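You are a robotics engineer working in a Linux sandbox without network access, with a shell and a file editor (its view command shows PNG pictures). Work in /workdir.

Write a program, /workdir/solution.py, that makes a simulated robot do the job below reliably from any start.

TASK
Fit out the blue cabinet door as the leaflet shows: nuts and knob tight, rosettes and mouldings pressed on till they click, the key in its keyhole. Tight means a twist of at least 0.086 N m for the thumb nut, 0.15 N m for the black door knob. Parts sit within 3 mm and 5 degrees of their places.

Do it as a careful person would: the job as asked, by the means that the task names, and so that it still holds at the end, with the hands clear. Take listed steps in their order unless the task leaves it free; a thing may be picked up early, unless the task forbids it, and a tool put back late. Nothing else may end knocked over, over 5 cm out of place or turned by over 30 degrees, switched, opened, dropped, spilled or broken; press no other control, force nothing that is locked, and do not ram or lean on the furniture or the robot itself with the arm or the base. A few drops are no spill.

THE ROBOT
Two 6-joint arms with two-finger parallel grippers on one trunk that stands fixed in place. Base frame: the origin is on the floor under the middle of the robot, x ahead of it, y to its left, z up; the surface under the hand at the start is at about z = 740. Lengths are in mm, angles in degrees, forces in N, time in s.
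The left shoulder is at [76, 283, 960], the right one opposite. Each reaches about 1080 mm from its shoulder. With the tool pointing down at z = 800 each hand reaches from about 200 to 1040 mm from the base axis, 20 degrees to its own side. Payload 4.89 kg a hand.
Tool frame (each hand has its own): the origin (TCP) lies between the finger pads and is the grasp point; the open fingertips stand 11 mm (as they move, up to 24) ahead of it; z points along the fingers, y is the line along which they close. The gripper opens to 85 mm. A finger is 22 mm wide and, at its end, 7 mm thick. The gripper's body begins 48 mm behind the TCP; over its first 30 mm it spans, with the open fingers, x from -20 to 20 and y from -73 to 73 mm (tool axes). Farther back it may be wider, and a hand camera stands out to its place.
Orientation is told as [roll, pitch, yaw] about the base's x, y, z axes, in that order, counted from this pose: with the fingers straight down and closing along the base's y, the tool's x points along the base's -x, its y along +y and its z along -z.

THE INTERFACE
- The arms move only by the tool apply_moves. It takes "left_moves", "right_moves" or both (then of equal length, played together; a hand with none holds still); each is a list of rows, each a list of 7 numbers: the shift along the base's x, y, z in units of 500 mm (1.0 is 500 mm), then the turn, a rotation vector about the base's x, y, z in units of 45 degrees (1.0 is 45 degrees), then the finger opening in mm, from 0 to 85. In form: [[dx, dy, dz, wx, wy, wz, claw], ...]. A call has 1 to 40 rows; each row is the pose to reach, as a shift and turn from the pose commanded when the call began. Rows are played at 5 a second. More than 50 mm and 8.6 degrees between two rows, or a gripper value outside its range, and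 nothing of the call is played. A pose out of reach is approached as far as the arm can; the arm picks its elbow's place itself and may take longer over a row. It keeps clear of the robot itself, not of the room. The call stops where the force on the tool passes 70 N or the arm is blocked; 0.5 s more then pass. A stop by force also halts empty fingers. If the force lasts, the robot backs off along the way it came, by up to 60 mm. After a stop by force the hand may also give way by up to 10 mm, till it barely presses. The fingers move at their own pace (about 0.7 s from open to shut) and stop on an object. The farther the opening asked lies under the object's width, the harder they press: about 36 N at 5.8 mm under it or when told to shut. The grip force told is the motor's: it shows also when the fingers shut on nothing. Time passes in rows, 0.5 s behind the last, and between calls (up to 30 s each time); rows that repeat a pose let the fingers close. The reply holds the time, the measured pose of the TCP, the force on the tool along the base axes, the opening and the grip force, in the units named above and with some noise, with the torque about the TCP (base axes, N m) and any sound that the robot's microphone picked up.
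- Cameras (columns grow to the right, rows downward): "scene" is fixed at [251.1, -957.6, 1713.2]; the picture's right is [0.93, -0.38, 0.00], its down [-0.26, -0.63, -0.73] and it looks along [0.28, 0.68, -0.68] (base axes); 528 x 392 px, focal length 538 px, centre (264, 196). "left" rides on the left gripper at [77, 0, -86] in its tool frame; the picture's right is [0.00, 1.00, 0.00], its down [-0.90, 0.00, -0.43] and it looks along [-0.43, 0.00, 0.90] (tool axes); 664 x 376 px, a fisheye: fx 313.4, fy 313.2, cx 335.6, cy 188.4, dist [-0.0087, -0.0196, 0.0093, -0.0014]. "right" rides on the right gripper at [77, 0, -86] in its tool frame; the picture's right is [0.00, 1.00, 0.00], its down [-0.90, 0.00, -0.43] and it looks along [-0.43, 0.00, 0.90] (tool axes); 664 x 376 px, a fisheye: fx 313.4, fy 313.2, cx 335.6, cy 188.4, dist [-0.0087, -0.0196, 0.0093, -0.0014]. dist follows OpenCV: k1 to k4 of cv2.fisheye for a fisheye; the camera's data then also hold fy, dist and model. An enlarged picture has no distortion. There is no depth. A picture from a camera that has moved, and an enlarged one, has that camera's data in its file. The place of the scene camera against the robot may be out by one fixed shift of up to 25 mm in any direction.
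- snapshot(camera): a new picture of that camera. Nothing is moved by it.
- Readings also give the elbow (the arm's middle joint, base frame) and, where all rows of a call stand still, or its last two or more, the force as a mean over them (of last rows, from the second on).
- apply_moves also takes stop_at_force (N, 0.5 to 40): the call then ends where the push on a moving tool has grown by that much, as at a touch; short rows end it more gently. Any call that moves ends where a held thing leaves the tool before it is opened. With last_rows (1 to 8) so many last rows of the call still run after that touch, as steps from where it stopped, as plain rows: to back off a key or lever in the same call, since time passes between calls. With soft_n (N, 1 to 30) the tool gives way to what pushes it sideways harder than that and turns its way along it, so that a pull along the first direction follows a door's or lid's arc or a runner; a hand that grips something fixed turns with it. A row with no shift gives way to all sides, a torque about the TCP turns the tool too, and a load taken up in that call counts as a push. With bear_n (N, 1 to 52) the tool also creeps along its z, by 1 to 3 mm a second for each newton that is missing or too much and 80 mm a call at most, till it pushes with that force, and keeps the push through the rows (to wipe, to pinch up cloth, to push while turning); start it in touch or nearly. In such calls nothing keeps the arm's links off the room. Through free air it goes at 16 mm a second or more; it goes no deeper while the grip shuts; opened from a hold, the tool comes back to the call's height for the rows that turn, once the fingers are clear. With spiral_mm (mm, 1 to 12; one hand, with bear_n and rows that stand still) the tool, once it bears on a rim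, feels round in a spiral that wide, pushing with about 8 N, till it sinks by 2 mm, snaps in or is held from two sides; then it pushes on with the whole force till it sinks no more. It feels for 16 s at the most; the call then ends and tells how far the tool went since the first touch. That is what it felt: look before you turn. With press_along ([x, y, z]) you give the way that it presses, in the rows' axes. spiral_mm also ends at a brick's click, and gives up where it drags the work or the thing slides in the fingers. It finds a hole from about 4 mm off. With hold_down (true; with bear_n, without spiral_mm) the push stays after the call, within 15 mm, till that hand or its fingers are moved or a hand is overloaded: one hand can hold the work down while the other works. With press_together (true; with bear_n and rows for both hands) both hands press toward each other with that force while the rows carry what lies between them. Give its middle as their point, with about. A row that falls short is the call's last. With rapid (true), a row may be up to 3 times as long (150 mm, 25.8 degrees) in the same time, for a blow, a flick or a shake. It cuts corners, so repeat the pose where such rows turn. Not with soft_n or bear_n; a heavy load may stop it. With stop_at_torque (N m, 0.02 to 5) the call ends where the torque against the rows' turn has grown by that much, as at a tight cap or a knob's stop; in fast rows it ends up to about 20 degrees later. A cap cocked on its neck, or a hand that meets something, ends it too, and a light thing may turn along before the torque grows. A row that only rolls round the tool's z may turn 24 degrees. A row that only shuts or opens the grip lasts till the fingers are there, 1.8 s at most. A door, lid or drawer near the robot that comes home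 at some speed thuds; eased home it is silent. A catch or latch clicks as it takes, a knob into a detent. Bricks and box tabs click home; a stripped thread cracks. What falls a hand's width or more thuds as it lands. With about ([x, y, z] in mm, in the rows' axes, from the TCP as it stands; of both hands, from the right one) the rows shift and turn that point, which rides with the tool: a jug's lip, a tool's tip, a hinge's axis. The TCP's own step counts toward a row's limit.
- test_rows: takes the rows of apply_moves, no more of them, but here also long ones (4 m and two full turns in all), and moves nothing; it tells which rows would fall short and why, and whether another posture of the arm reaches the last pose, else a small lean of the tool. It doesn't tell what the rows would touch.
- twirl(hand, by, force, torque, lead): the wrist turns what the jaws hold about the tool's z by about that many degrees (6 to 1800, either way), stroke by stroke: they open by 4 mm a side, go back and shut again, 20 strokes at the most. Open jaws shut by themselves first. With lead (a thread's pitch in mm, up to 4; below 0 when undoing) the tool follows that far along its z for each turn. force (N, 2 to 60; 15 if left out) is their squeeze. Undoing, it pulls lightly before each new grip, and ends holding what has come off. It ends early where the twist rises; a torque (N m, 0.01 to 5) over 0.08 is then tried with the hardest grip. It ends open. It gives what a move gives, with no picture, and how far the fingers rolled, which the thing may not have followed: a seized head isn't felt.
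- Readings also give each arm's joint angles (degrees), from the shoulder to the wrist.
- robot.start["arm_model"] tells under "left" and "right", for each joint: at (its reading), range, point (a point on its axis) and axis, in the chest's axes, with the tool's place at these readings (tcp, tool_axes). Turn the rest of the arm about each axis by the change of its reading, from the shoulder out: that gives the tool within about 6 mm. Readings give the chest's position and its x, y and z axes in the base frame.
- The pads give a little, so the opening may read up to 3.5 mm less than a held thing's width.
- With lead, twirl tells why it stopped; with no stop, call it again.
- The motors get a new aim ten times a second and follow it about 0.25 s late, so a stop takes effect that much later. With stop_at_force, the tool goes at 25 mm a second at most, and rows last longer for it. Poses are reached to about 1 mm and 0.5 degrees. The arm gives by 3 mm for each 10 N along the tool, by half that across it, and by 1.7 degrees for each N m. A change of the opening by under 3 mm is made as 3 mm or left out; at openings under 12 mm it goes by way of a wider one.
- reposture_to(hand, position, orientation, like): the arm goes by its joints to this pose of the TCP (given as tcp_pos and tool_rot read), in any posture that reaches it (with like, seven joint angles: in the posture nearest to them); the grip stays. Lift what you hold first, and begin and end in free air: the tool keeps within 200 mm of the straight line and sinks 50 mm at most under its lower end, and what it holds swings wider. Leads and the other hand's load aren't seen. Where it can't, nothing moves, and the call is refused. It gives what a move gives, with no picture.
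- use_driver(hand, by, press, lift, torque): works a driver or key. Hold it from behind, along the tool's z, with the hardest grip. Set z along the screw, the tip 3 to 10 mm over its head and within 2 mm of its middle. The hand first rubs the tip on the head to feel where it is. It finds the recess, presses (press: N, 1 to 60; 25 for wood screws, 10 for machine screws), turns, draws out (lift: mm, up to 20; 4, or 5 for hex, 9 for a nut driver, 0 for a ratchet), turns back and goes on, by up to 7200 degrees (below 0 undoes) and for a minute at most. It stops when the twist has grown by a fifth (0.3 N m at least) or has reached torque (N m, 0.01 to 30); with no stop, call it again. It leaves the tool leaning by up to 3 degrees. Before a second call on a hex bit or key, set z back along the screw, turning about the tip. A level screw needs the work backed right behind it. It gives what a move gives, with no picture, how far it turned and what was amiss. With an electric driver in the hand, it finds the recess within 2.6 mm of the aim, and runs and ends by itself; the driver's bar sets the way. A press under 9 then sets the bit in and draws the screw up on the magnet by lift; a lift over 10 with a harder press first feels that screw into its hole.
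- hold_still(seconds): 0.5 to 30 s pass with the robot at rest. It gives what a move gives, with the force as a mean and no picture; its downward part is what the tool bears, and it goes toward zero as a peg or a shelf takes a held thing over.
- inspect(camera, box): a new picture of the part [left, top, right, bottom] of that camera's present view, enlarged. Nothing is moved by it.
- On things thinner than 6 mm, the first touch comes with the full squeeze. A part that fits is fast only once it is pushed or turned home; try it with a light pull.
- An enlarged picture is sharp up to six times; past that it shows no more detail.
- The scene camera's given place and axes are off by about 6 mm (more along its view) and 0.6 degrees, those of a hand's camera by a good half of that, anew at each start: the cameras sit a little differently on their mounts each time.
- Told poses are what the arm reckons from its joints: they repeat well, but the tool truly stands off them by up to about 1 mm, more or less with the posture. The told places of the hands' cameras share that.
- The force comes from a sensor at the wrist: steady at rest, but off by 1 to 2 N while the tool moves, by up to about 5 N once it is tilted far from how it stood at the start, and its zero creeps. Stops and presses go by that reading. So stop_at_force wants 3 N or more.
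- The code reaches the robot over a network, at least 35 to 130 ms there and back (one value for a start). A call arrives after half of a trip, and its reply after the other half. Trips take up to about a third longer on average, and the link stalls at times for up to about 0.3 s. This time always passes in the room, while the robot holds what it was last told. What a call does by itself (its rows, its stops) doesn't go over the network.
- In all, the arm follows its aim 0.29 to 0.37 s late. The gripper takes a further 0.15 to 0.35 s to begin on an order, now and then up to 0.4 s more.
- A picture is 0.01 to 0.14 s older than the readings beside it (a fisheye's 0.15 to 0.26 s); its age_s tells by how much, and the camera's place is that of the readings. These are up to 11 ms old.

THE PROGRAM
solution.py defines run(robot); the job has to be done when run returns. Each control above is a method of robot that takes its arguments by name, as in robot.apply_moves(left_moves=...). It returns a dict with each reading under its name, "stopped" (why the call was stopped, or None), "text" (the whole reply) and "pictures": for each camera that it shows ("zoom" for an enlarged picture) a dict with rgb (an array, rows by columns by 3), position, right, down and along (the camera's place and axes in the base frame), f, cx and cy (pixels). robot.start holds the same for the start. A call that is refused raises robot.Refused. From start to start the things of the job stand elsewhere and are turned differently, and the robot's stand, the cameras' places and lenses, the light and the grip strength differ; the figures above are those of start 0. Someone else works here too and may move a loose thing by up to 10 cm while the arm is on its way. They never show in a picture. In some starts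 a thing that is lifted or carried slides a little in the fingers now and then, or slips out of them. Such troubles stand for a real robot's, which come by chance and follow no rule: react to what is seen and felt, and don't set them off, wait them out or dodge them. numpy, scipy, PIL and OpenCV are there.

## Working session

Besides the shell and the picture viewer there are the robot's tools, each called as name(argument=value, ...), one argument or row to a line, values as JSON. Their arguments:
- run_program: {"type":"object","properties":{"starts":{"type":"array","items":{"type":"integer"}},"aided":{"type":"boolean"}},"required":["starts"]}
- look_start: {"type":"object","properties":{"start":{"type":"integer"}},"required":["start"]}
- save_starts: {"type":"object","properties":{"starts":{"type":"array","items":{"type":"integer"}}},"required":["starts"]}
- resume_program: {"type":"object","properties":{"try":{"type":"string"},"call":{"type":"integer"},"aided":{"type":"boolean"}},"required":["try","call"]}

Start 0 reads:
time_s: 0.0
left_tcp_pos: [559.9, 343.9, 1064.5]
left_tool_rot: [0.0, 0.1, 0.0]
left_contact_force: [0.0, 0.0, 0.0]
left_moment: [0.0, 0.0, 0.0]
left_grip_width: 85.2
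left_grip_force: 0.0
left_joint angles: [-6.7, 0.6, 0.0, 100.9, 101.4, 90.0, -6.7]
left_elbow: [65.1, 414.0, 1385.0]
right_tcp_pos: [547.8, -119.6, 1037.2]
right_tool_rot: [0.0, 0.0, 0.0]
right_contact_force: [0.0, 0.0, 0.0]
right_moment: [0.0, 0.0, 0.0]
right_grip_width: 85.2
right_grip_force: 0.0
right_joint angles: [18.1, 10.5, 0.0, 94.1, 104.6, 90.0, 18.1]
right_elbow: [130.9, -389.0, 1378.2]
chest position: [0.2, 0.1, 959.9]
chest axes: [[1.0, 0.0, 0.0], [0.0, 1.0, 0.0], [0.0, 0.0, 1.0]]
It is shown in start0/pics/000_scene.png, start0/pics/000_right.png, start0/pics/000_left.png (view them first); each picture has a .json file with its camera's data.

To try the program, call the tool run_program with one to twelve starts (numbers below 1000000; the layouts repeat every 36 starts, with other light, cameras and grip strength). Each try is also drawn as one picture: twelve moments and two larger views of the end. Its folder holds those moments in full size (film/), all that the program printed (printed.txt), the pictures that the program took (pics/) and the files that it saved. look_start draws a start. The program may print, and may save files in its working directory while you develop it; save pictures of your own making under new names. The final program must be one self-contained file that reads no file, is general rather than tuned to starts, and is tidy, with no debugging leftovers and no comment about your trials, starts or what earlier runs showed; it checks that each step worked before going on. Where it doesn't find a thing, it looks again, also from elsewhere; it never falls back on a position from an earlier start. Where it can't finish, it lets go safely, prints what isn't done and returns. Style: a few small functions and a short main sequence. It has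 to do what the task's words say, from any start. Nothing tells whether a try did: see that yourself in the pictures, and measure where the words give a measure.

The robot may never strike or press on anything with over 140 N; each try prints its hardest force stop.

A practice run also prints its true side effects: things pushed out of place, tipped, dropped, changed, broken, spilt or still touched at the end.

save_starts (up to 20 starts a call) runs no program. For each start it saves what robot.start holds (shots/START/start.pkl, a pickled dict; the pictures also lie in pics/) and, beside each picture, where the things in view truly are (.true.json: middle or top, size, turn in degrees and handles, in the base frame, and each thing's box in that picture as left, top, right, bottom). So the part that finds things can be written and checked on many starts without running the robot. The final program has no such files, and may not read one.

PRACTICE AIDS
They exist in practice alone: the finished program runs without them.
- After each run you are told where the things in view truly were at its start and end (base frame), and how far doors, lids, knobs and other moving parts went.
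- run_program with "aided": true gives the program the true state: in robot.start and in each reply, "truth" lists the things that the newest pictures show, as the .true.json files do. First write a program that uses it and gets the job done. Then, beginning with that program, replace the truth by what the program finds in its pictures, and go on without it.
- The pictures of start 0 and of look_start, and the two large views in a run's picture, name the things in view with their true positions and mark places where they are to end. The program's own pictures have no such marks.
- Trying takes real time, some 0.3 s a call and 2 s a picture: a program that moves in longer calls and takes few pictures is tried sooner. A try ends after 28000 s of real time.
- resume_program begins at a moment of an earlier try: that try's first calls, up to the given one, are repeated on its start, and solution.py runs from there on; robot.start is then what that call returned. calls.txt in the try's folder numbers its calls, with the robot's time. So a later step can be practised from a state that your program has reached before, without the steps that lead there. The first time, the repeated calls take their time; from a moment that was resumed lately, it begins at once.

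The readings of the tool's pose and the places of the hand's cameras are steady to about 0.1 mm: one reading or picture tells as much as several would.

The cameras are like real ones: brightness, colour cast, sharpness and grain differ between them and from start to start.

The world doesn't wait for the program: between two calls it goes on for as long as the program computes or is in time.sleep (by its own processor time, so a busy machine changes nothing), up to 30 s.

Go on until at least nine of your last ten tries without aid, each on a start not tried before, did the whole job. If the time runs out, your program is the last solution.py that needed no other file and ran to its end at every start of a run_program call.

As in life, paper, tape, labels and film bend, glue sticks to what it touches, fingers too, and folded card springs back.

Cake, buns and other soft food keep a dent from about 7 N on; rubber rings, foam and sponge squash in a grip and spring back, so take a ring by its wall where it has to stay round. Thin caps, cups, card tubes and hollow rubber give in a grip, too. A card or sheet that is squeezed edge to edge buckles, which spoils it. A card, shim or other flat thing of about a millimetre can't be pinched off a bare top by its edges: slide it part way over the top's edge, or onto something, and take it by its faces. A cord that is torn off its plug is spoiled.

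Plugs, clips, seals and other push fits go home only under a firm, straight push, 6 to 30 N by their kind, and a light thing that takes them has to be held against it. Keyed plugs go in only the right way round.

```bash
cd /workdir; ls -laR . | head -50; cat start0/pics/*.json; python -c "import cv2, scipy, numpy, sys; print(cv2.__version__, scipy.__version__, numpy.__version__, sys.version)"; nproc; free -g
```

```text
.:
total 16
drwxr-xr-x  4 agent agent 4096 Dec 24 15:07 .
drwxr-xr-x 22 root  root  4096 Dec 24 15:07 ..
drwxr-xr-x  2 agent agent 4096 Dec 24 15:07 pics
drwxr-xr-x  3 agent agent 4096 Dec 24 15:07 start0

./pics:
total 8
drwxr-xr-x 2 agent agent 4096 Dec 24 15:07 .
drwxr-xr-x 4 agent agent 4096 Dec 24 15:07 ..

./start0:
total 12
drwxr-xr-x 3 agent agent 4096 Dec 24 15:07 .
drwxr-xr-x 4 agent agent 4096 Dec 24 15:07 ..
drwxr-xr-x 2 agent agent 4096 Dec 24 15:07 pics

./start0/pics:
total 1024
drwxr-xr-x 2 agent agent   4096 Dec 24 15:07 .
drwxr-xr-x 3 agent agent   4096 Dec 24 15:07 ..
-rw-r--r-- 1 agent agent    270 Jan  1  1970 000_left.json
-rw-r--r-- 1 agent agent 313038 Jan  1  1970 000_left.png
-rw-r--r-- 1 agent agent    270 Jan  1  1970 000_right.json
-rw-r--r-- 1 agent agent 385138 Jan  1  1970 000_right.png
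-rw-r--r-- 1 agent agent    195 Jan  1  1970 000_scene.json
-rw-r--r-- 1 agent agent 323112 Jan  1  1970 000_scene.png
{"position": [484.0, 344.1, 1149.4], "right": [-0.0, 1.0, -0.0004], "down": [0.9042, 0.0002, 0.4271], "along": [0.4271, -0.0003, -0.9042], "f": 313.4, "cx": 335.6, "cy": 188.4, "fy": 313.2, "dist": [-0.0087, -0.0196, 0.0093, -0.0014], "model": "fisheye", "age_s": 0.206}{"position": [471.3, -120.1, 1123.6], "right": [0.0002, 1.0, 0.0], "down": [0.9031, -0.0002, 0.4292], "along": [0.4292, -0.0001, -0.9031], "f": 313.4, "cx": 335.6, "cy": 188.4, "fy": 313.2, "dist": [-0.0087, -0.0196, 0.0093, -0.0014], "model": "fisheye", "age_s": 0.163}{"position": [251.1, -957.6, 1713.2], "right": [0.9264, -0.3766, 0.0], "down": [-0.2561, -0.63, -0.7332], "along": [0.2761, 0.6792, -0.6801], "f": 538.5, "cx": 264.0, "cy": 196.0, "age_s": 0.113}4.12.0 1.16.1 2.3.5 3.13.15 (main, Aug  5 2026, 12:25:43) [GCC 15.3.0]
2
               total        used        free      shared  buff/cache   available
Mem:               3           0           3           0           0           3
Swap:              0           0           0
```

View /workdir/start0/pics/000_scene.png

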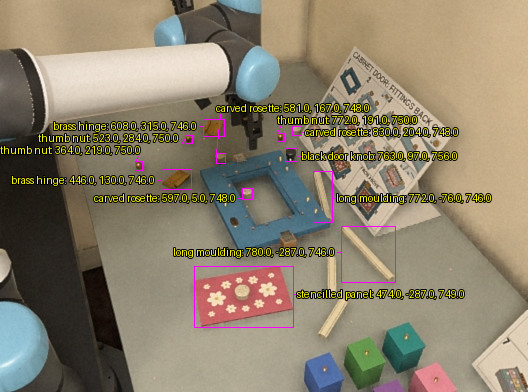

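View /workdir/start0/pics/000_right.png

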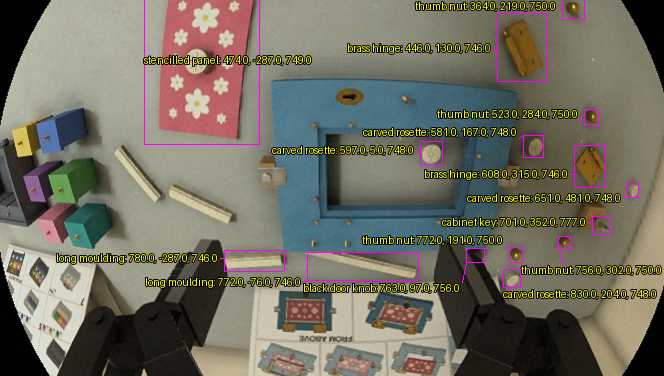

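View /workdir/start0/pics/000_left.png

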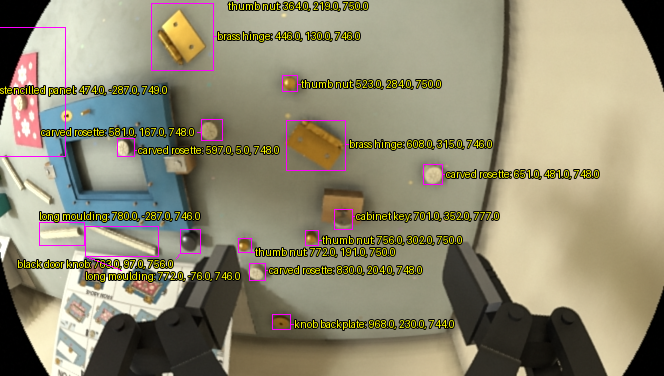

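save_starts(
  starts=[0,1,2,3,4,5,6,7,8,9,10,11,12,13,14,15,16,17,18,19],
)

```text
shots/0: start.pkl, pics/000_scene.true.json, pics/000_right.true.json, pics/000_left.true.json
shots/1: start.pkl, pics/000_scene.true.json, pics/000_right.true.json, pics/000_left.true.json
shots/2: start.pkl, pics/000_scene.true.json, pics/000_right.true.json, pics/000_left.true.json
shots/3: start.pkl, pics/000_scene.true.json, pics/000_right.true.json, pics/000_left.true.json
shots/4: start.pkl, pics/000_scene.true.json, pics/000_right.true.json, pics/000_left.true.json
shots/5: start.pkl, pics/000_scene.true.json, pics/000_right.true.json, pics/000_left.true.json
shots/6: start.pkl, pics/000_scene.true.json, pics/000_right.true.json, pics/000_left.true.json
shots/7: start.pkl, pics/000_scene.true.json, pics/000_right.true.json, pics/000_left.true.json
shots/8: start.pkl, pics/000_scene.true.json, pics/000_right.true.json, pics/000_left.true.json
shots/9: start.pkl, pics/000_scene.true.json, pics/000_right.true.json, pics/000_left.true.json
shots/10: start.pkl, pics/000_scene.true.json, pics/000_right.true.json, pics/000_left.true.json
shots/11: start.pkl, pics/000_scene.true.json, pics/000_right.true.json, pics/000_left.true.json
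shots/12: start.pkl, pics/000_scene.true.json, pics/000_right.true.json, pics/000_left.true.json
shots/13: start.pkl, pics/000_scene.true.json, pics/000_right.true.json, pics/000_left.true.json
shots/14: start.pkl, pics/000_scene.true.json, pics/000_right.true.json, pics/000_left.true.json
shots/15: start.pkl, pics/000_scene.true.json, pics/000_right.true.json, pics/000_left.true.json
shots/16: start.pkl, pics/000_scene.true.json, pics/000_right.true.json, pics/000_left.true.json
shots/17: start.pkl, pics/000_scene.true.json, pics/000_right.true.json, pics/000_left.true.json
shots/18: start.pkl, pics/000_scene.true.json, pics/000_right.true.json, pics/000_left.true.json
shots/19: start.pkl, pics/000_scene.true.json, pics/000_right.true.json, pics/000_left.true.json
```

```bash
cd /workdir; cat > solution.py <<'EOF'
import numpy as np, cv2, pickle
def run(robot):
    s = robot.start
    print({k:(v if k not in ('pictures',) else list(v)) for k,v in s.items()})
    r = robot.inspect(camera='scene', box=[290,40,470,240])
    print(r['text'])
    r = robot.inspect(camera='right', box=[230,260,480,376])
    print(r['text'])
    r = robot.inspect(camera='right', box=[250,60,540,270])
    print(r['text'])
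    print([m for m in dir(robot)])
EOF
```

```text
(no output)
```

run_program(
  starts=[0],
  aided=true,
)

```text
start 0: the program ran to its end; ended at 0 s after 3 calls; force stops 0; side effects: none; picture: runs/002_start0/film.png
truly, at the start (base frame, mm): brass hinge middle [608.0, 315.0, 746.0], turned 56.0 degrees; brass hinge middle [446.0, 130.0, 746.0], turned -147.0 degrees; knob backplate middle [968.0, 230.0, 744.0], turned 52.0 degrees; stencilled panel middle [474.0, -287.0, 749.0], turned 170.0 degrees; cabinet key middle [701.0, 352.0, 777.0], turned -96.0 degrees; thumb nut middle [772.0, 191.0, 750.0], turned 151.0 degrees; thumb nut middle [756.0, 302.0, 750.0], turned -44.0 degrees; thumb nut middle [523.0, 284.0, 750.0], turned -169.0 degrees; thumb nut middle [364.0, 219.0, 750.0], turned -56.0 degrees; black door knob middle [763.0, 97.0, 756.0], turned 164.0 degrees; carved rosette middle [597.0, 5.0, 748.0], turned -68.0 degrees; carved rosette middle [651.0, 481.0, 748.0], turned -147.0 degrees; carved rosette middle [581.0, 167.0, 748.0], turned -111.0 degrees; carved rosette middle [830.0, 204.0, 748.0], turned 30.0 degrees; long moulding middle [780.0, -287.0, 746.0], turned -83.0 degrees; long moulding middle [772.0, -76.0, 746.0], turned -108.0 degrees
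truly, at the end (base frame, mm): brass hinge middle [608.0, 315.0, 746.0], turned 56.0 degrees; brass hinge middle [446.0, 130.0, 746.0], turned -147.0 degrees; knob backplate middle [968.0, 230.0, 744.0], turned 52.0 degrees; stencilled panel middle [474.0, -287.0, 749.0], turned 170.0 degrees; cabinet key middle [701.0, 352.0, 777.0], turned -96.0 degrees; thumb nut middle [772.0, 191.0, 750.0], turned 151.0 degrees; thumb nut middle [756.0, 302.0, 750.0], turned -44.0 degrees; thumb nut middle [523.0, 284.0, 750.0], turned -169.0 degrees; thumb nut middle [364.0, 219.0, 750.0], turned -56.0 degrees; black door knob middle [763.0, 97.0, 756.0], turned 164.0 degrees; carved rosette middle [597.0, 5.0, 748.0], turned -68.0 degrees; carved rosette middle [651.0, 481.0, 748.0], turned -147.0 degrees; carved rosette middle [581.0, 167.0, 748.0], turned -111.0 degrees; carved rosette middle [830.0, 204.0, 748.0], turned 30.0 degrees; long moulding middle [780.0, -287.0, 746.0], turned -83.0 degrees; long moulding middle [772.0, -76.0, 746.0], turned -108.0 degrees
top_z': [740.0, 756.0]}, {'name': 'carved rosette', 'centre': [830.0, 204.0, 748.0], 'size': [26.0, 26.0, 16.0], 'yaw': 30.0, 'tilt': 0, 'foot_top_z': [740.0, 756.0]}, {'name': 'long moulding', 'centre': [780.0, -287.0, 746.0], 'size': [176.0, 18.0, 13.0], 'yaw': -83.0, 'tilt': 0, 'foot_top_z': [740.0, 753.0]}, {'name': 'long moulding', 'centre': [772.0, -76.0, 746.0], 'size': [176.0, 18.0, 13.0], 'yaw': -108.0, 'tilt': 0, 'foot_top_z': [740.0, 753.0]}], 'pictures': ['scene', 'right', 'left'], 'arm_model': {'left': {'at': [-6.71, 0.56, 0.0, 100.94, 101.38, 89.96, -6.7], 'range': [[-170.0, 170.0], [-95.0, 112.0], [0.0, 0.0], [2.0, 164.0], [-66.0, 273.0], [-170.0, 170.0], [-175.0, 175.0]], 'point': [[60.0, 420.0,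 0.0], [76.1, 282.9, 0.0], [76.1, 282.9, 0.0], [65.0, 413.5, 425.0], [446.5, 458.4, 346.8], [461.3, 332.3, 346.8], [560.4, 343.9, 246.6]], 'axis': [[0.0, 0.0, -1.0], [-0.1168, 0.9932, 0.0], [0.0, 0.0, 0.0], [-0.1168, 0.9932, 0.0], [0.1168, -0.9932, 0.0], [0.9932, 0.1168, -0.0021], [0.002, 0.0009, 1.0]], 'slides': [False, False, False, False, False, False, False], 'tcp': [560.1, 343.8, 104.6], 'tool_axes': [[-1.0, -0.0001, 0.002], [-0.0001, 1.0, -0.0009], [-0.002, -0.0009, -1.0]]}, 'right': {'at': [18.1, 10.49, 0.0, 94.09, 104.6, 90.03, 18.1], 'range': [[-170.0, 170.0], [-95.0, 112.0], [0.0, 0.0], [2.0, 164.0], [-66.0, 273.0], [-170.0, 170.0], [-175.0, 175.0]], 'point': [[60.0, -420.0, 0.0], [17.1, -288.8, 0.0], [17.1, -288.8, 0.0], [131.4, -389.3, 417.9], [492.0, -271.5, 319.2], [452.5, -150.8, 319.2], [547.6, -119.7, 219.3]], 'axis': [[0.0, 0.0, 1.0], [-0.3106, 0.9505, 0.0], [0.0, 0.0, 0.0], [-0.3106, 0.9505, 0.0], [0.3106, -0.9505, 0.0], [-0.9505, -0.3106, -0.0004], [0.0006, -0.0003, -1.0]], 'slides': [False, False, False, False, False, False, False], 'tcp': [547.7, -119.8, 77.2], 'tool_axes': [[-1.0, 0.0, -0.0006], [0.0, 1.0, -0.0003], [0.0006, -0.0003, -1.0]]}}}
1.96 times; it has an f, cx and cy of its own
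2.14 times; it has an f, cx and cy of its own
1.87 times; it has an f, cx and cy of its own
['Refused', '__class__', '__delattr__', '__dict__', '__dir__', '__doc__', '__eq__', '__firstlineno__', '__format__', '__ge__', '__getattr__', '__getattribute__', '__getstate__', '__gt__', '__hash__', '__init__', '__init_subclass__', '__le__', '__lt__', '__module__', '__ne__', '__new__', '__reduce__', '__reduce_ex__', '__repr__', '__setattr__', '__sizeof__', '__static_attributes__', '__str__', '__subclasshook__', '__weakref__', '_answer', '_n', 'start']
```

```bash
cd /workdir; ls -R runs | head -40; cat runs/002_start0/printed.txt | head -c 6000; cat runs/002_start0/calls.txt; cat shots/0/pics/000_right.true.json
```

```text
runs:
002_start0

runs/002_start0:
calls.txt
film
film.png
pics
printed.txt
solution.py

runs/002_start0/film:
00_0s.png
01_0s.png
02_0s.png
03_0s.png
04_0s.png
05_0s.png
06_0s.png
07_0s.png
08_0s.png
09_0s.png
10_0s.png
11_0s.png

runs/002_start0/pics:
000_left.json
000_left.png
000_right.json
000_right.png
000_scene.json
000_scene.png
001_zoom.json
001_zoom.png
002_zoom.json
002_zoom.png
003_zoom.json
003_zoom.png
{'stopped': None, 'text': 'time_s: 0.0\nleft_tcp_pos: [559.9, 343.9, 1064.5]\nleft_tool_rot: [0.0, 0.1, 0.0]\nleft_contact_force: [0.0, 0.0, 0.0]\nleft_moment: [0.0, 0.0, 0.0]\nleft_grip_width: 85.2\nleft_grip_force: 0.0\nleft_joint angles: [-6.7, 0.6, 0.0, 100.9, 101.4, 90.0, -6.7]\nleft_elbow: [65.1, 414.0, 1385.0]\nright_tcp_pos: [547.8, -119.6, 1037.2]\nright_tool_rot: [0.0, 0.0, 0.0]\nright_contact_force: [0.0, 0.0, 0.0]\nright_moment: [0.0, 0.0, 0.0]\nright_grip_width: 85.2\nright_grip_force: 0.0\nright_joint angles: [18.1, 10.5, 0.0, 94.1, 104.6, 90.0, 18.1]\nright_elbow: [130.9, -389.0, 1378.2]\nchest position: [0.2, 0.1, 959.9]\nchest axes: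 [[1.0, 0.0, 0.0], [0.0, 1.0, 0.0], [0.0, 0.0, 1.0]]', 'time_s': 0.0, 'left_tcp_pos': [559.9, 343.9, 1064.5], 'left_tool_rot': [0.0, 0.1, 0.0], 'left_contact_force': [0.0, 0.0, 0.0], 'left_moment': [0.0, 0.0, 0.0], 'left_grip_width': 85.2, 'left_grip_force': 0.0, 'left_joint angles': [-6.7, 0.6, 0.0, 100.9, 101.4, 90.0, -6.7], 'left_elbow': [65.1, 414.0, 1385.0], 'right_tcp_pos': [547.8, -119.6, 1037.2], 'right_tool_rot': [0.0, 0.0, 0.0], 'right_contact_force': [0.0, 0.0, 0.0], 'right_moment': [0.0, 0.0, 0.0], 'right_grip_width': 85.2, 'right_grip_force': 0.0, 'right_joint angles': [18.1, 10.5, 0.0, 94.1, 104.6, 90.0, 18.1], 'right_elbow': [130.9, -389.0, 1378.2], 'chest position': [0.2, 0.1, 959.9], 'chest axes': [[1.0, 0.0, 0.0], [0.0, 1.0, 0.0], [0.0, 0.0, 1.0]], 'truth': [{'name': 'brass hinge', 'centre': [608.0, 315.0, 746.0], 'size': [72.0, 48.0, 12.0], 'yaw': 56.0, 'tilt': 0, 'foot_top_z': [740.0, 752.0]}, {'name': 'brass hinge', 'centre': [446.0, 130.0, 746.0], 'size': [72.0, 48.0, 12.0], 'yaw': -147.0, 'tilt': 0, 'foot_top_z': [740.0, 752.0]}, {'name': 'knob backplate', 'centre': [968.0, 230.0, 744.0], 'size': [34.0, 34.0, 9.0], 'yaw': 52.0, 'tilt': 0, 'foot_top_z': [740.0, 749.0]}, {'name': 'stencilled panel', 'centre': [474.0, -287.0, 749.0], 'size': [195.0, 119.0, 18.0], 'yaw': 170.0, 'tilt': 0, 'foot_top_z': [740.0, 758.0]}, {'name': 'cabinet key', 'centre': [701.0, 352.0, 777.0], 'size': [24.0, 6.0, 58.0], 'yaw': -96.0, 'tilt': 5, 'foot_top_z': [747.0, 807.0]}, {'name': 'thumb nut', 'centre': [772.0, 191.0, 750.0], 'size': [18.0, 18.0, 20.0], 'yaw': 151.0, 'tilt': 0, 'foot_top_z': [740.0, 760.0]}, {'name': 'thumb nut', 'centre': [756.0, 302.0, 750.0], 'size': [18.0, 18.0, 20.0], 'yaw': -44.0, 'tilt': 0, 'foot_top_z': [740.0, 760.0]}, {'name': 'thumb nut', 'centre':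 [523.0, 284.0, 750.0], 'size': [18.0, 18.0, 20.0], 'yaw': -169.0, 'tilt': 0, 'foot_top_z': [740.0, 760.0]}, {'name': 'thumb nut', 'centre': [364.0, 219.0, 750.0], 'size': [18.0, 18.0, 20.0], 'yaw': -56.0, 'tilt': 0, 'foot_top_z': [740.0, 760.0]}, {'name': 'black door knob', 'centre': [763.0, 97.0, 756.0], 'size': [32.0, 32.0, 32.0], 'yaw': 164.0, 'tilt': 0, 'foot_top_z': [740.0, 772.0]}, {'name': 'carved rosette', 'centre': [597.0, 5.0, 748.0], 'size': [26.0, 26.0, 16.0], 'yaw': -68.0, 'tilt': 0, 'foot_top_z': [740.0, 756.0]}, {'name': 'carved rosette', 'centre': [651.0, 481.0, 748.0], 'size': [26.0, 26.0, 16.0], 'yaw': -147.0, 'tilt': 0, 'foot_top_z': [740.0, 756.0]}, {'name': 'carved rosette', 'centre': [581.0, 167.0, 748.0], 'size': [26.0, 26.0, 16.0], 'yaw': -111.0, 'tilt': 0, 'foot_top_z': [740.0, 756.0]}, {'name': 'carved rosette', 'centre': [830.0, 204.0, 748.0], 'size': [26.0, 26.0, 16.0], 'yaw': 30.0, 'tilt': 0, 'foot_top_z': [740.0, 756.0]}, {'name': 'long moulding', 'centre': [780.0, -287.0, 746.0], 'size': [176.0, 18.0, 13.0], 'yaw': -83.0, 'tilt': 0, 'foot_top_z': [740.0, 753.0]}, {'name': 'long moulding', 'centre': [772.0, -76.0, 746.0], 'size': [176.0, 18.0, 13.0], 'yaw': -108.0, 'tilt': 0, 'foot_top_z': [740.0, 753.0]}], 'pictures': ['scene', 'right', 'left'], 'arm_model': {'left': {'at': [-6.71, 0.56, 0.0, 100.94, 101.38, 89.96, -6.7], 'range': [[-170.0, 170.0], [-95.0, 112.0], [0.0, 0.0], [2.0, 164.0], [-66.0, 273.0], [-170.0, 170.0], [-175.0, 175.0]], 'point': [[60.0, 420.0, 0.0], [76.1, 282.9, 0.0], [76.1, 282.9, 0.0], [65.0, 413.5, 425.0], [446.5, 458.4, 346.8], [461.3, 332.3, 346.8], [560.4, 343.9, 246.6]], 'axis': [[0.0, 0.0, -1.0], [-0.1168, 0.9932, 0.0], [0.0, 0.0, 0.0], [-0.1168, 0.9932, 0.0], [0.1168, -0.9932, 0.0], [0.9932, 0.1168, -0.0021],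 [0.002, 0.0009, 1.0]], 'slides': [False, False, False, False, False, False, False], 'tcp': [560.1, 343.8, 104.6], 'tool_axes': [[-1.0, -0.0001, 0.002], [-0.0001, 1.0, -0.0009], [-0.002, -0.0009, -1.0]]}, 'right': {'at': [18.1, 10.49, 0.0, 94.09, 104.6, 90.03, 18.1], 'range': [[-170.0, 170.0], [-95.0, 112.0], [0.0, 0.0], [2.0, 164.0], [-66.0, 273.0], [-170.0, 170.0], [-175.0, 175.0]], 'point': [[60.0, -420.0, 0.0], [17.1, -288.8, 0.0], [17.1, -288.8, 0.0], [131.4, -389.3, 417.9], [492.0, -271.5, 319.2], [452.5, -150.8, 319.2], [547.6, -119.7, 219.3]], 'axis': [[0.0, 0.0, 1.0], [-0.3106, 0.9505, 0.0], [0.0, 0.0, 0.0], [-0.3106, 0.9505, 0.0], [0.3106, -0.9505, 0.0], [-0.9505, -0.3106, -0.0004], [0.0006, -0.0003, -1.0]], 'slides': [False, False, False, False, False, False, False], 'tcp': [547.7, -119.8, 77.2], 'tool_axes': [[-1.0, 0.0, -0.0006], [0.0, 1.0, -0.0003], [0.0006, -0.0003, -1.0]]}}}
1.96 times; it has an f, cx and cy of its own
2.14 times; it has an f, cx and cy of its own
1.87 times; it has an f, cx and cy of its own
['Refused', '__class__', '__delattr__', '__dict__', '__dir__', '__doc__', '__eq__', '__firstlineno__', '__format__', '__ge__', '__getattr__', '__getattribute__', '__getstate__', '__gt__', '__hash__', '__init__', '__init_subclass__', '__le__', '__lt__', '__module__', '__ne__', '__new__', '__reduce__', '__reduce_ex__', '__repr__', '__setattr__', '__sizeof__', '__static_attributes__', '__str__', '__subclasshook__', '__weakref__', '_answer', '_n', 'start']
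1 0.1 s inspect
2 0.1 s inspect
3 0.2 s inspect
{"time_s": 0.0, "things": [{"name": "brass hinge", "centre": [608.0, 315.0, 746.0], "size": [72.0, 48.0, 12.0], "yaw": 56.0, "tilt": 0, "foot_top_z": [740.0, 752.0], "box": [574, 145, 605, 187]}, {"name": "brass hinge", "centre": [446.0, 130.0, 746.0], "size": [72.0, 48.0, 12.0], "yaw": -147.0, "tilt": 0, "foot_top_z": [740.0, 752.0], "box": [497, 13, 546, 81]}, {"name": "knob backplate", "centre": [968.0, 230.0, 744.0], "size": [34.0, 34.0, 9.0], "yaw": 52.0, "tilt": 0, "foot_top_z": [740.0, 749.0]}, {"name": "stencilled panel", "centre": [474.0, -287.0, 749.0], "size": [195.0, 119.0, 18.0], "yaw": 170.0, "tilt": 0, "foot_top_z": [740.0, 758.0], "box": [144, -28, 259, 144]}, {"name": "cabinet key", "centre": [701.0, 352.0, 777.0], "size": [24.0, 6.0, 58.0], "yaw": -96.0, "tilt": 5, "foot_top_z": [747.0, 807.0], "box": [592, 216, 610, 234]}, {"name": "thumb nut", "centre": [772.0, 191.0, 750.0], "size": [18.0, 18.0, 20.0], "yaw": 151.0, "tilt": 0, "foot_top_z": [740.0, 760.0], "box": [509, 247, 522, 262]}, {"name": "thumb nut", "centre": [756.0, 302.0, 750.0], "size": [18.0, 18.0, 20.0], "yaw": -44.0, "tilt": 0, "foot_top_z": [740.0, 760.0], "box": [558, 236, 570, 249]}, {"name": "thumb nut", "centre": [523.0, 284.0, 750.0], "size": [18.0, 18.0, 20.0], "yaw": -169.0, "tilt": 0, "foot_top_z": [740.0, 760.0], "box": [584, 109, 599, 124]}, {"name": "thumb nut", "centre": [364.0, 219.0, 750.0], "size": [18.0, 18.0, 20.0], "yaw": -56.0, "tilt": 0, "foot_top_z": [740.0, 760.0], "box": [562, -3, 584, 19]}, {"name": "black door knob", "centre": [763.0, 97.0, 756.0], "size": [32.0, 32.0, 32.0], "yaw": 164.0, "tilt": 0, "foot_top_z": [740.0, 772.0], "box": [466, 248, 484, 262]}, {"name": "carved rosette", "centre": [597.0, 5.0, 748.0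], "size": [26.0, 26.0, 16.0], "yaw": -68.0, "tilt": 0, "foot_top_z": [740.0, 756.0], "box": [420, 141, 442, 164]}, {"name": "carved rosette", "centre": [651.0, 481.0, 748.0], "size": [26.0, 26.0, 16.0], "yaw": -147.0, "tilt": 0, "foot_top_z": [740.0, 756.0], "box": [627, 183, 638, 197]}, {"name": "carved rosette", "centre": [581.0, 167.0, 748.0], "size": [26.0, 26.0, 16.0], "yaw": -111.0, "tilt": 0, "foot_top_z": [740.0, 756.0], "box": [523, 135, 543, 157]}, {"name": "carved rosette", "centre": [830.0, 204.0, 748.0], "size": [26.0, 26.0, 16.0], "yaw": 30.0, "tilt": 0, "foot_top_z": [740.0, 756.0], "box": [503, 269, 520, 287]}, {"name": "long moulding", "centre": [780.0, -287.0, 746.0], "size": [176.0, 18.0, 13.0], "yaw": -83.0, "tilt": 0, "foot_top_z": [740.0, 753.0], "box": [224, 250, 284, 271]}, {"name": "long moulding", "centre": [772.0, -76.0, 746.0], "size": [176.0, 18.0, 13.0], "yaw": -108.0, "tilt": 0, "foot_top_z": [740.0, 753.0], "box": [307, 252, 418, 280]}]}
```

View /workdir/runs/002_start0/film.png

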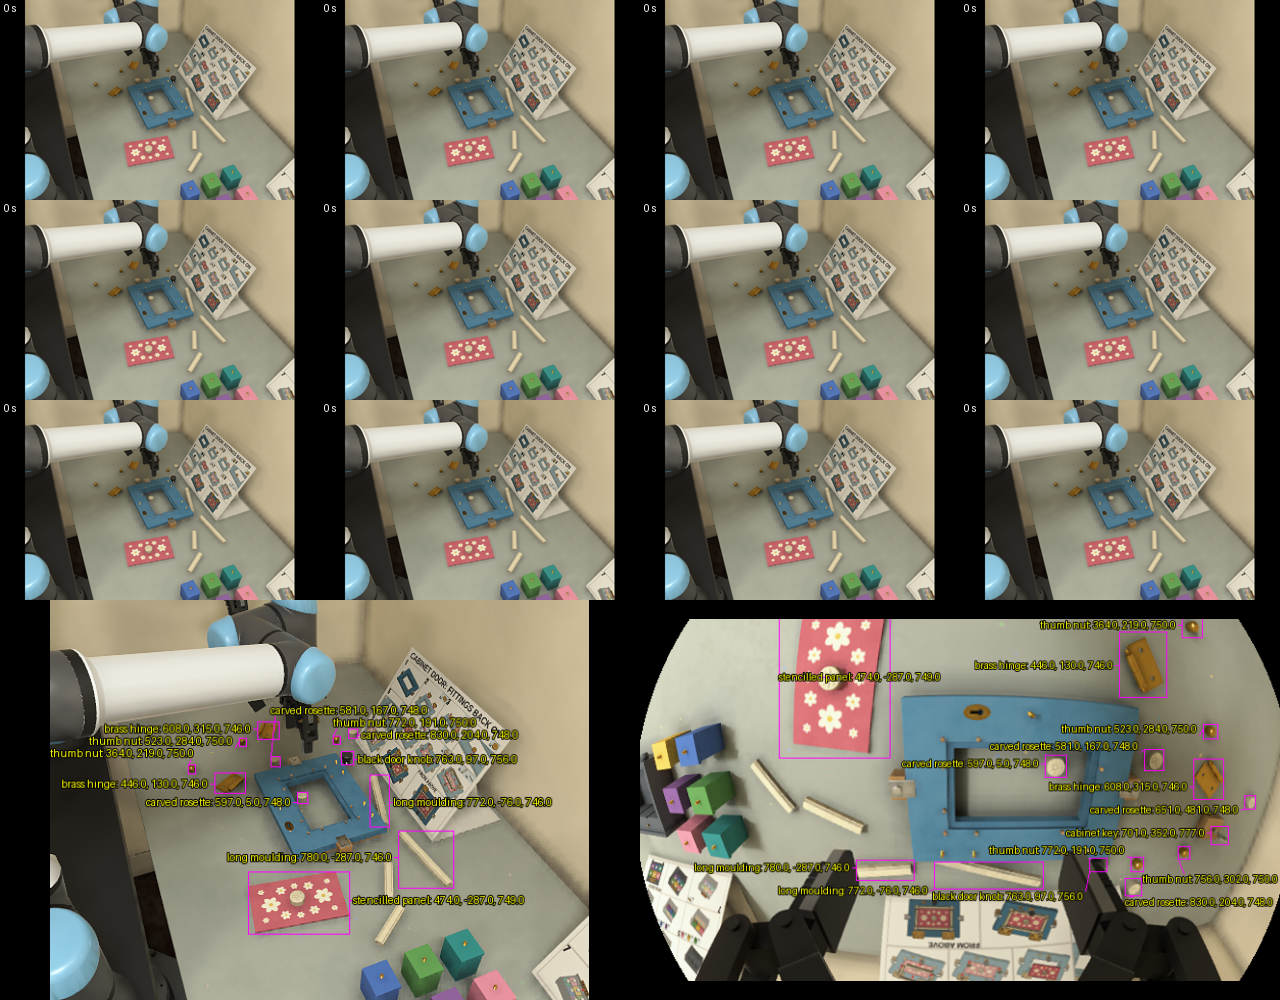

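View /workdir/runs/002_start0/pics/001_zoom.png

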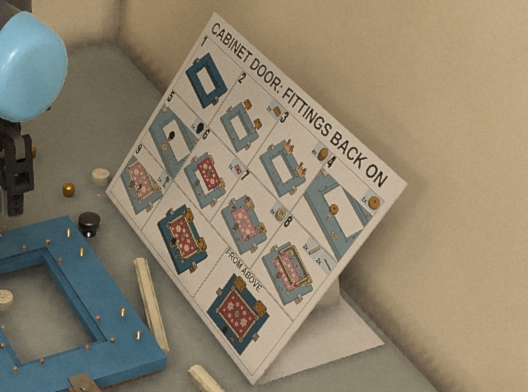

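View /workdir/runs/002_start0/pics/003_zoom.png

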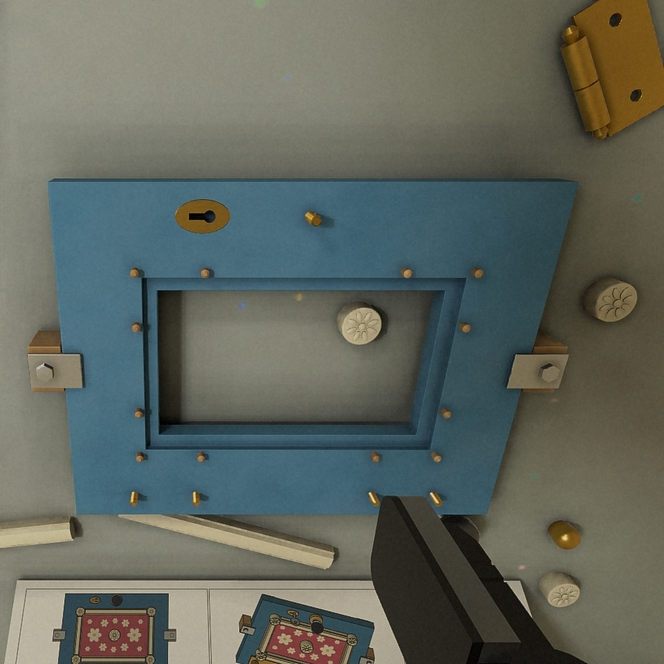

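```bash
cd /workdir; cat runs/002_start0/pics/00[123]_zoom.json; echo; python - <<'EOF'
from PIL import Image
import glob
W,H=528,392
for k in range(2):
    im=Image.new('RGB',(W*3,H*3))
    for i in range(9):
        im.paste(Image.open(f'shots/{k*9+i}/pics/000_scene.png'),((i%3)*W,(i//3)*H))
    im.save(f'/tmp/m{k}.png')
EOF
```

```text
{"position": [251.1, -957.6, 1713.2], "right": [0.9264, -0.3766, 0.0], "down": [-0.2561, -0.63, -0.7332], "along": [0.2761, 0.6792, -0.6801], "f": 1055.5, "cx": 36.6, "cy": 305.8, "age_s": 0.107}{"position": [471.2, -119.9, 1123.7], "right": [0.0003, 1.0, 0.0001], "down": [0.9032, -0.0004, 0.429], "along": [0.429, -0.0, -0.9032], "f": 670.7, "cx": 272.5, "cy": -0.6, "age_s": 0.183}{"position": [471.2, -119.9, 1123.7], "right": [0.0003, 1.0, 0.0001], "down": [0.9032, -0.0004, 0.429], "along": [0.429, -0.0, -0.9032], "f": 585.6, "cx": 174.8, "cy": 392.6, "age_s": 0.177}
```

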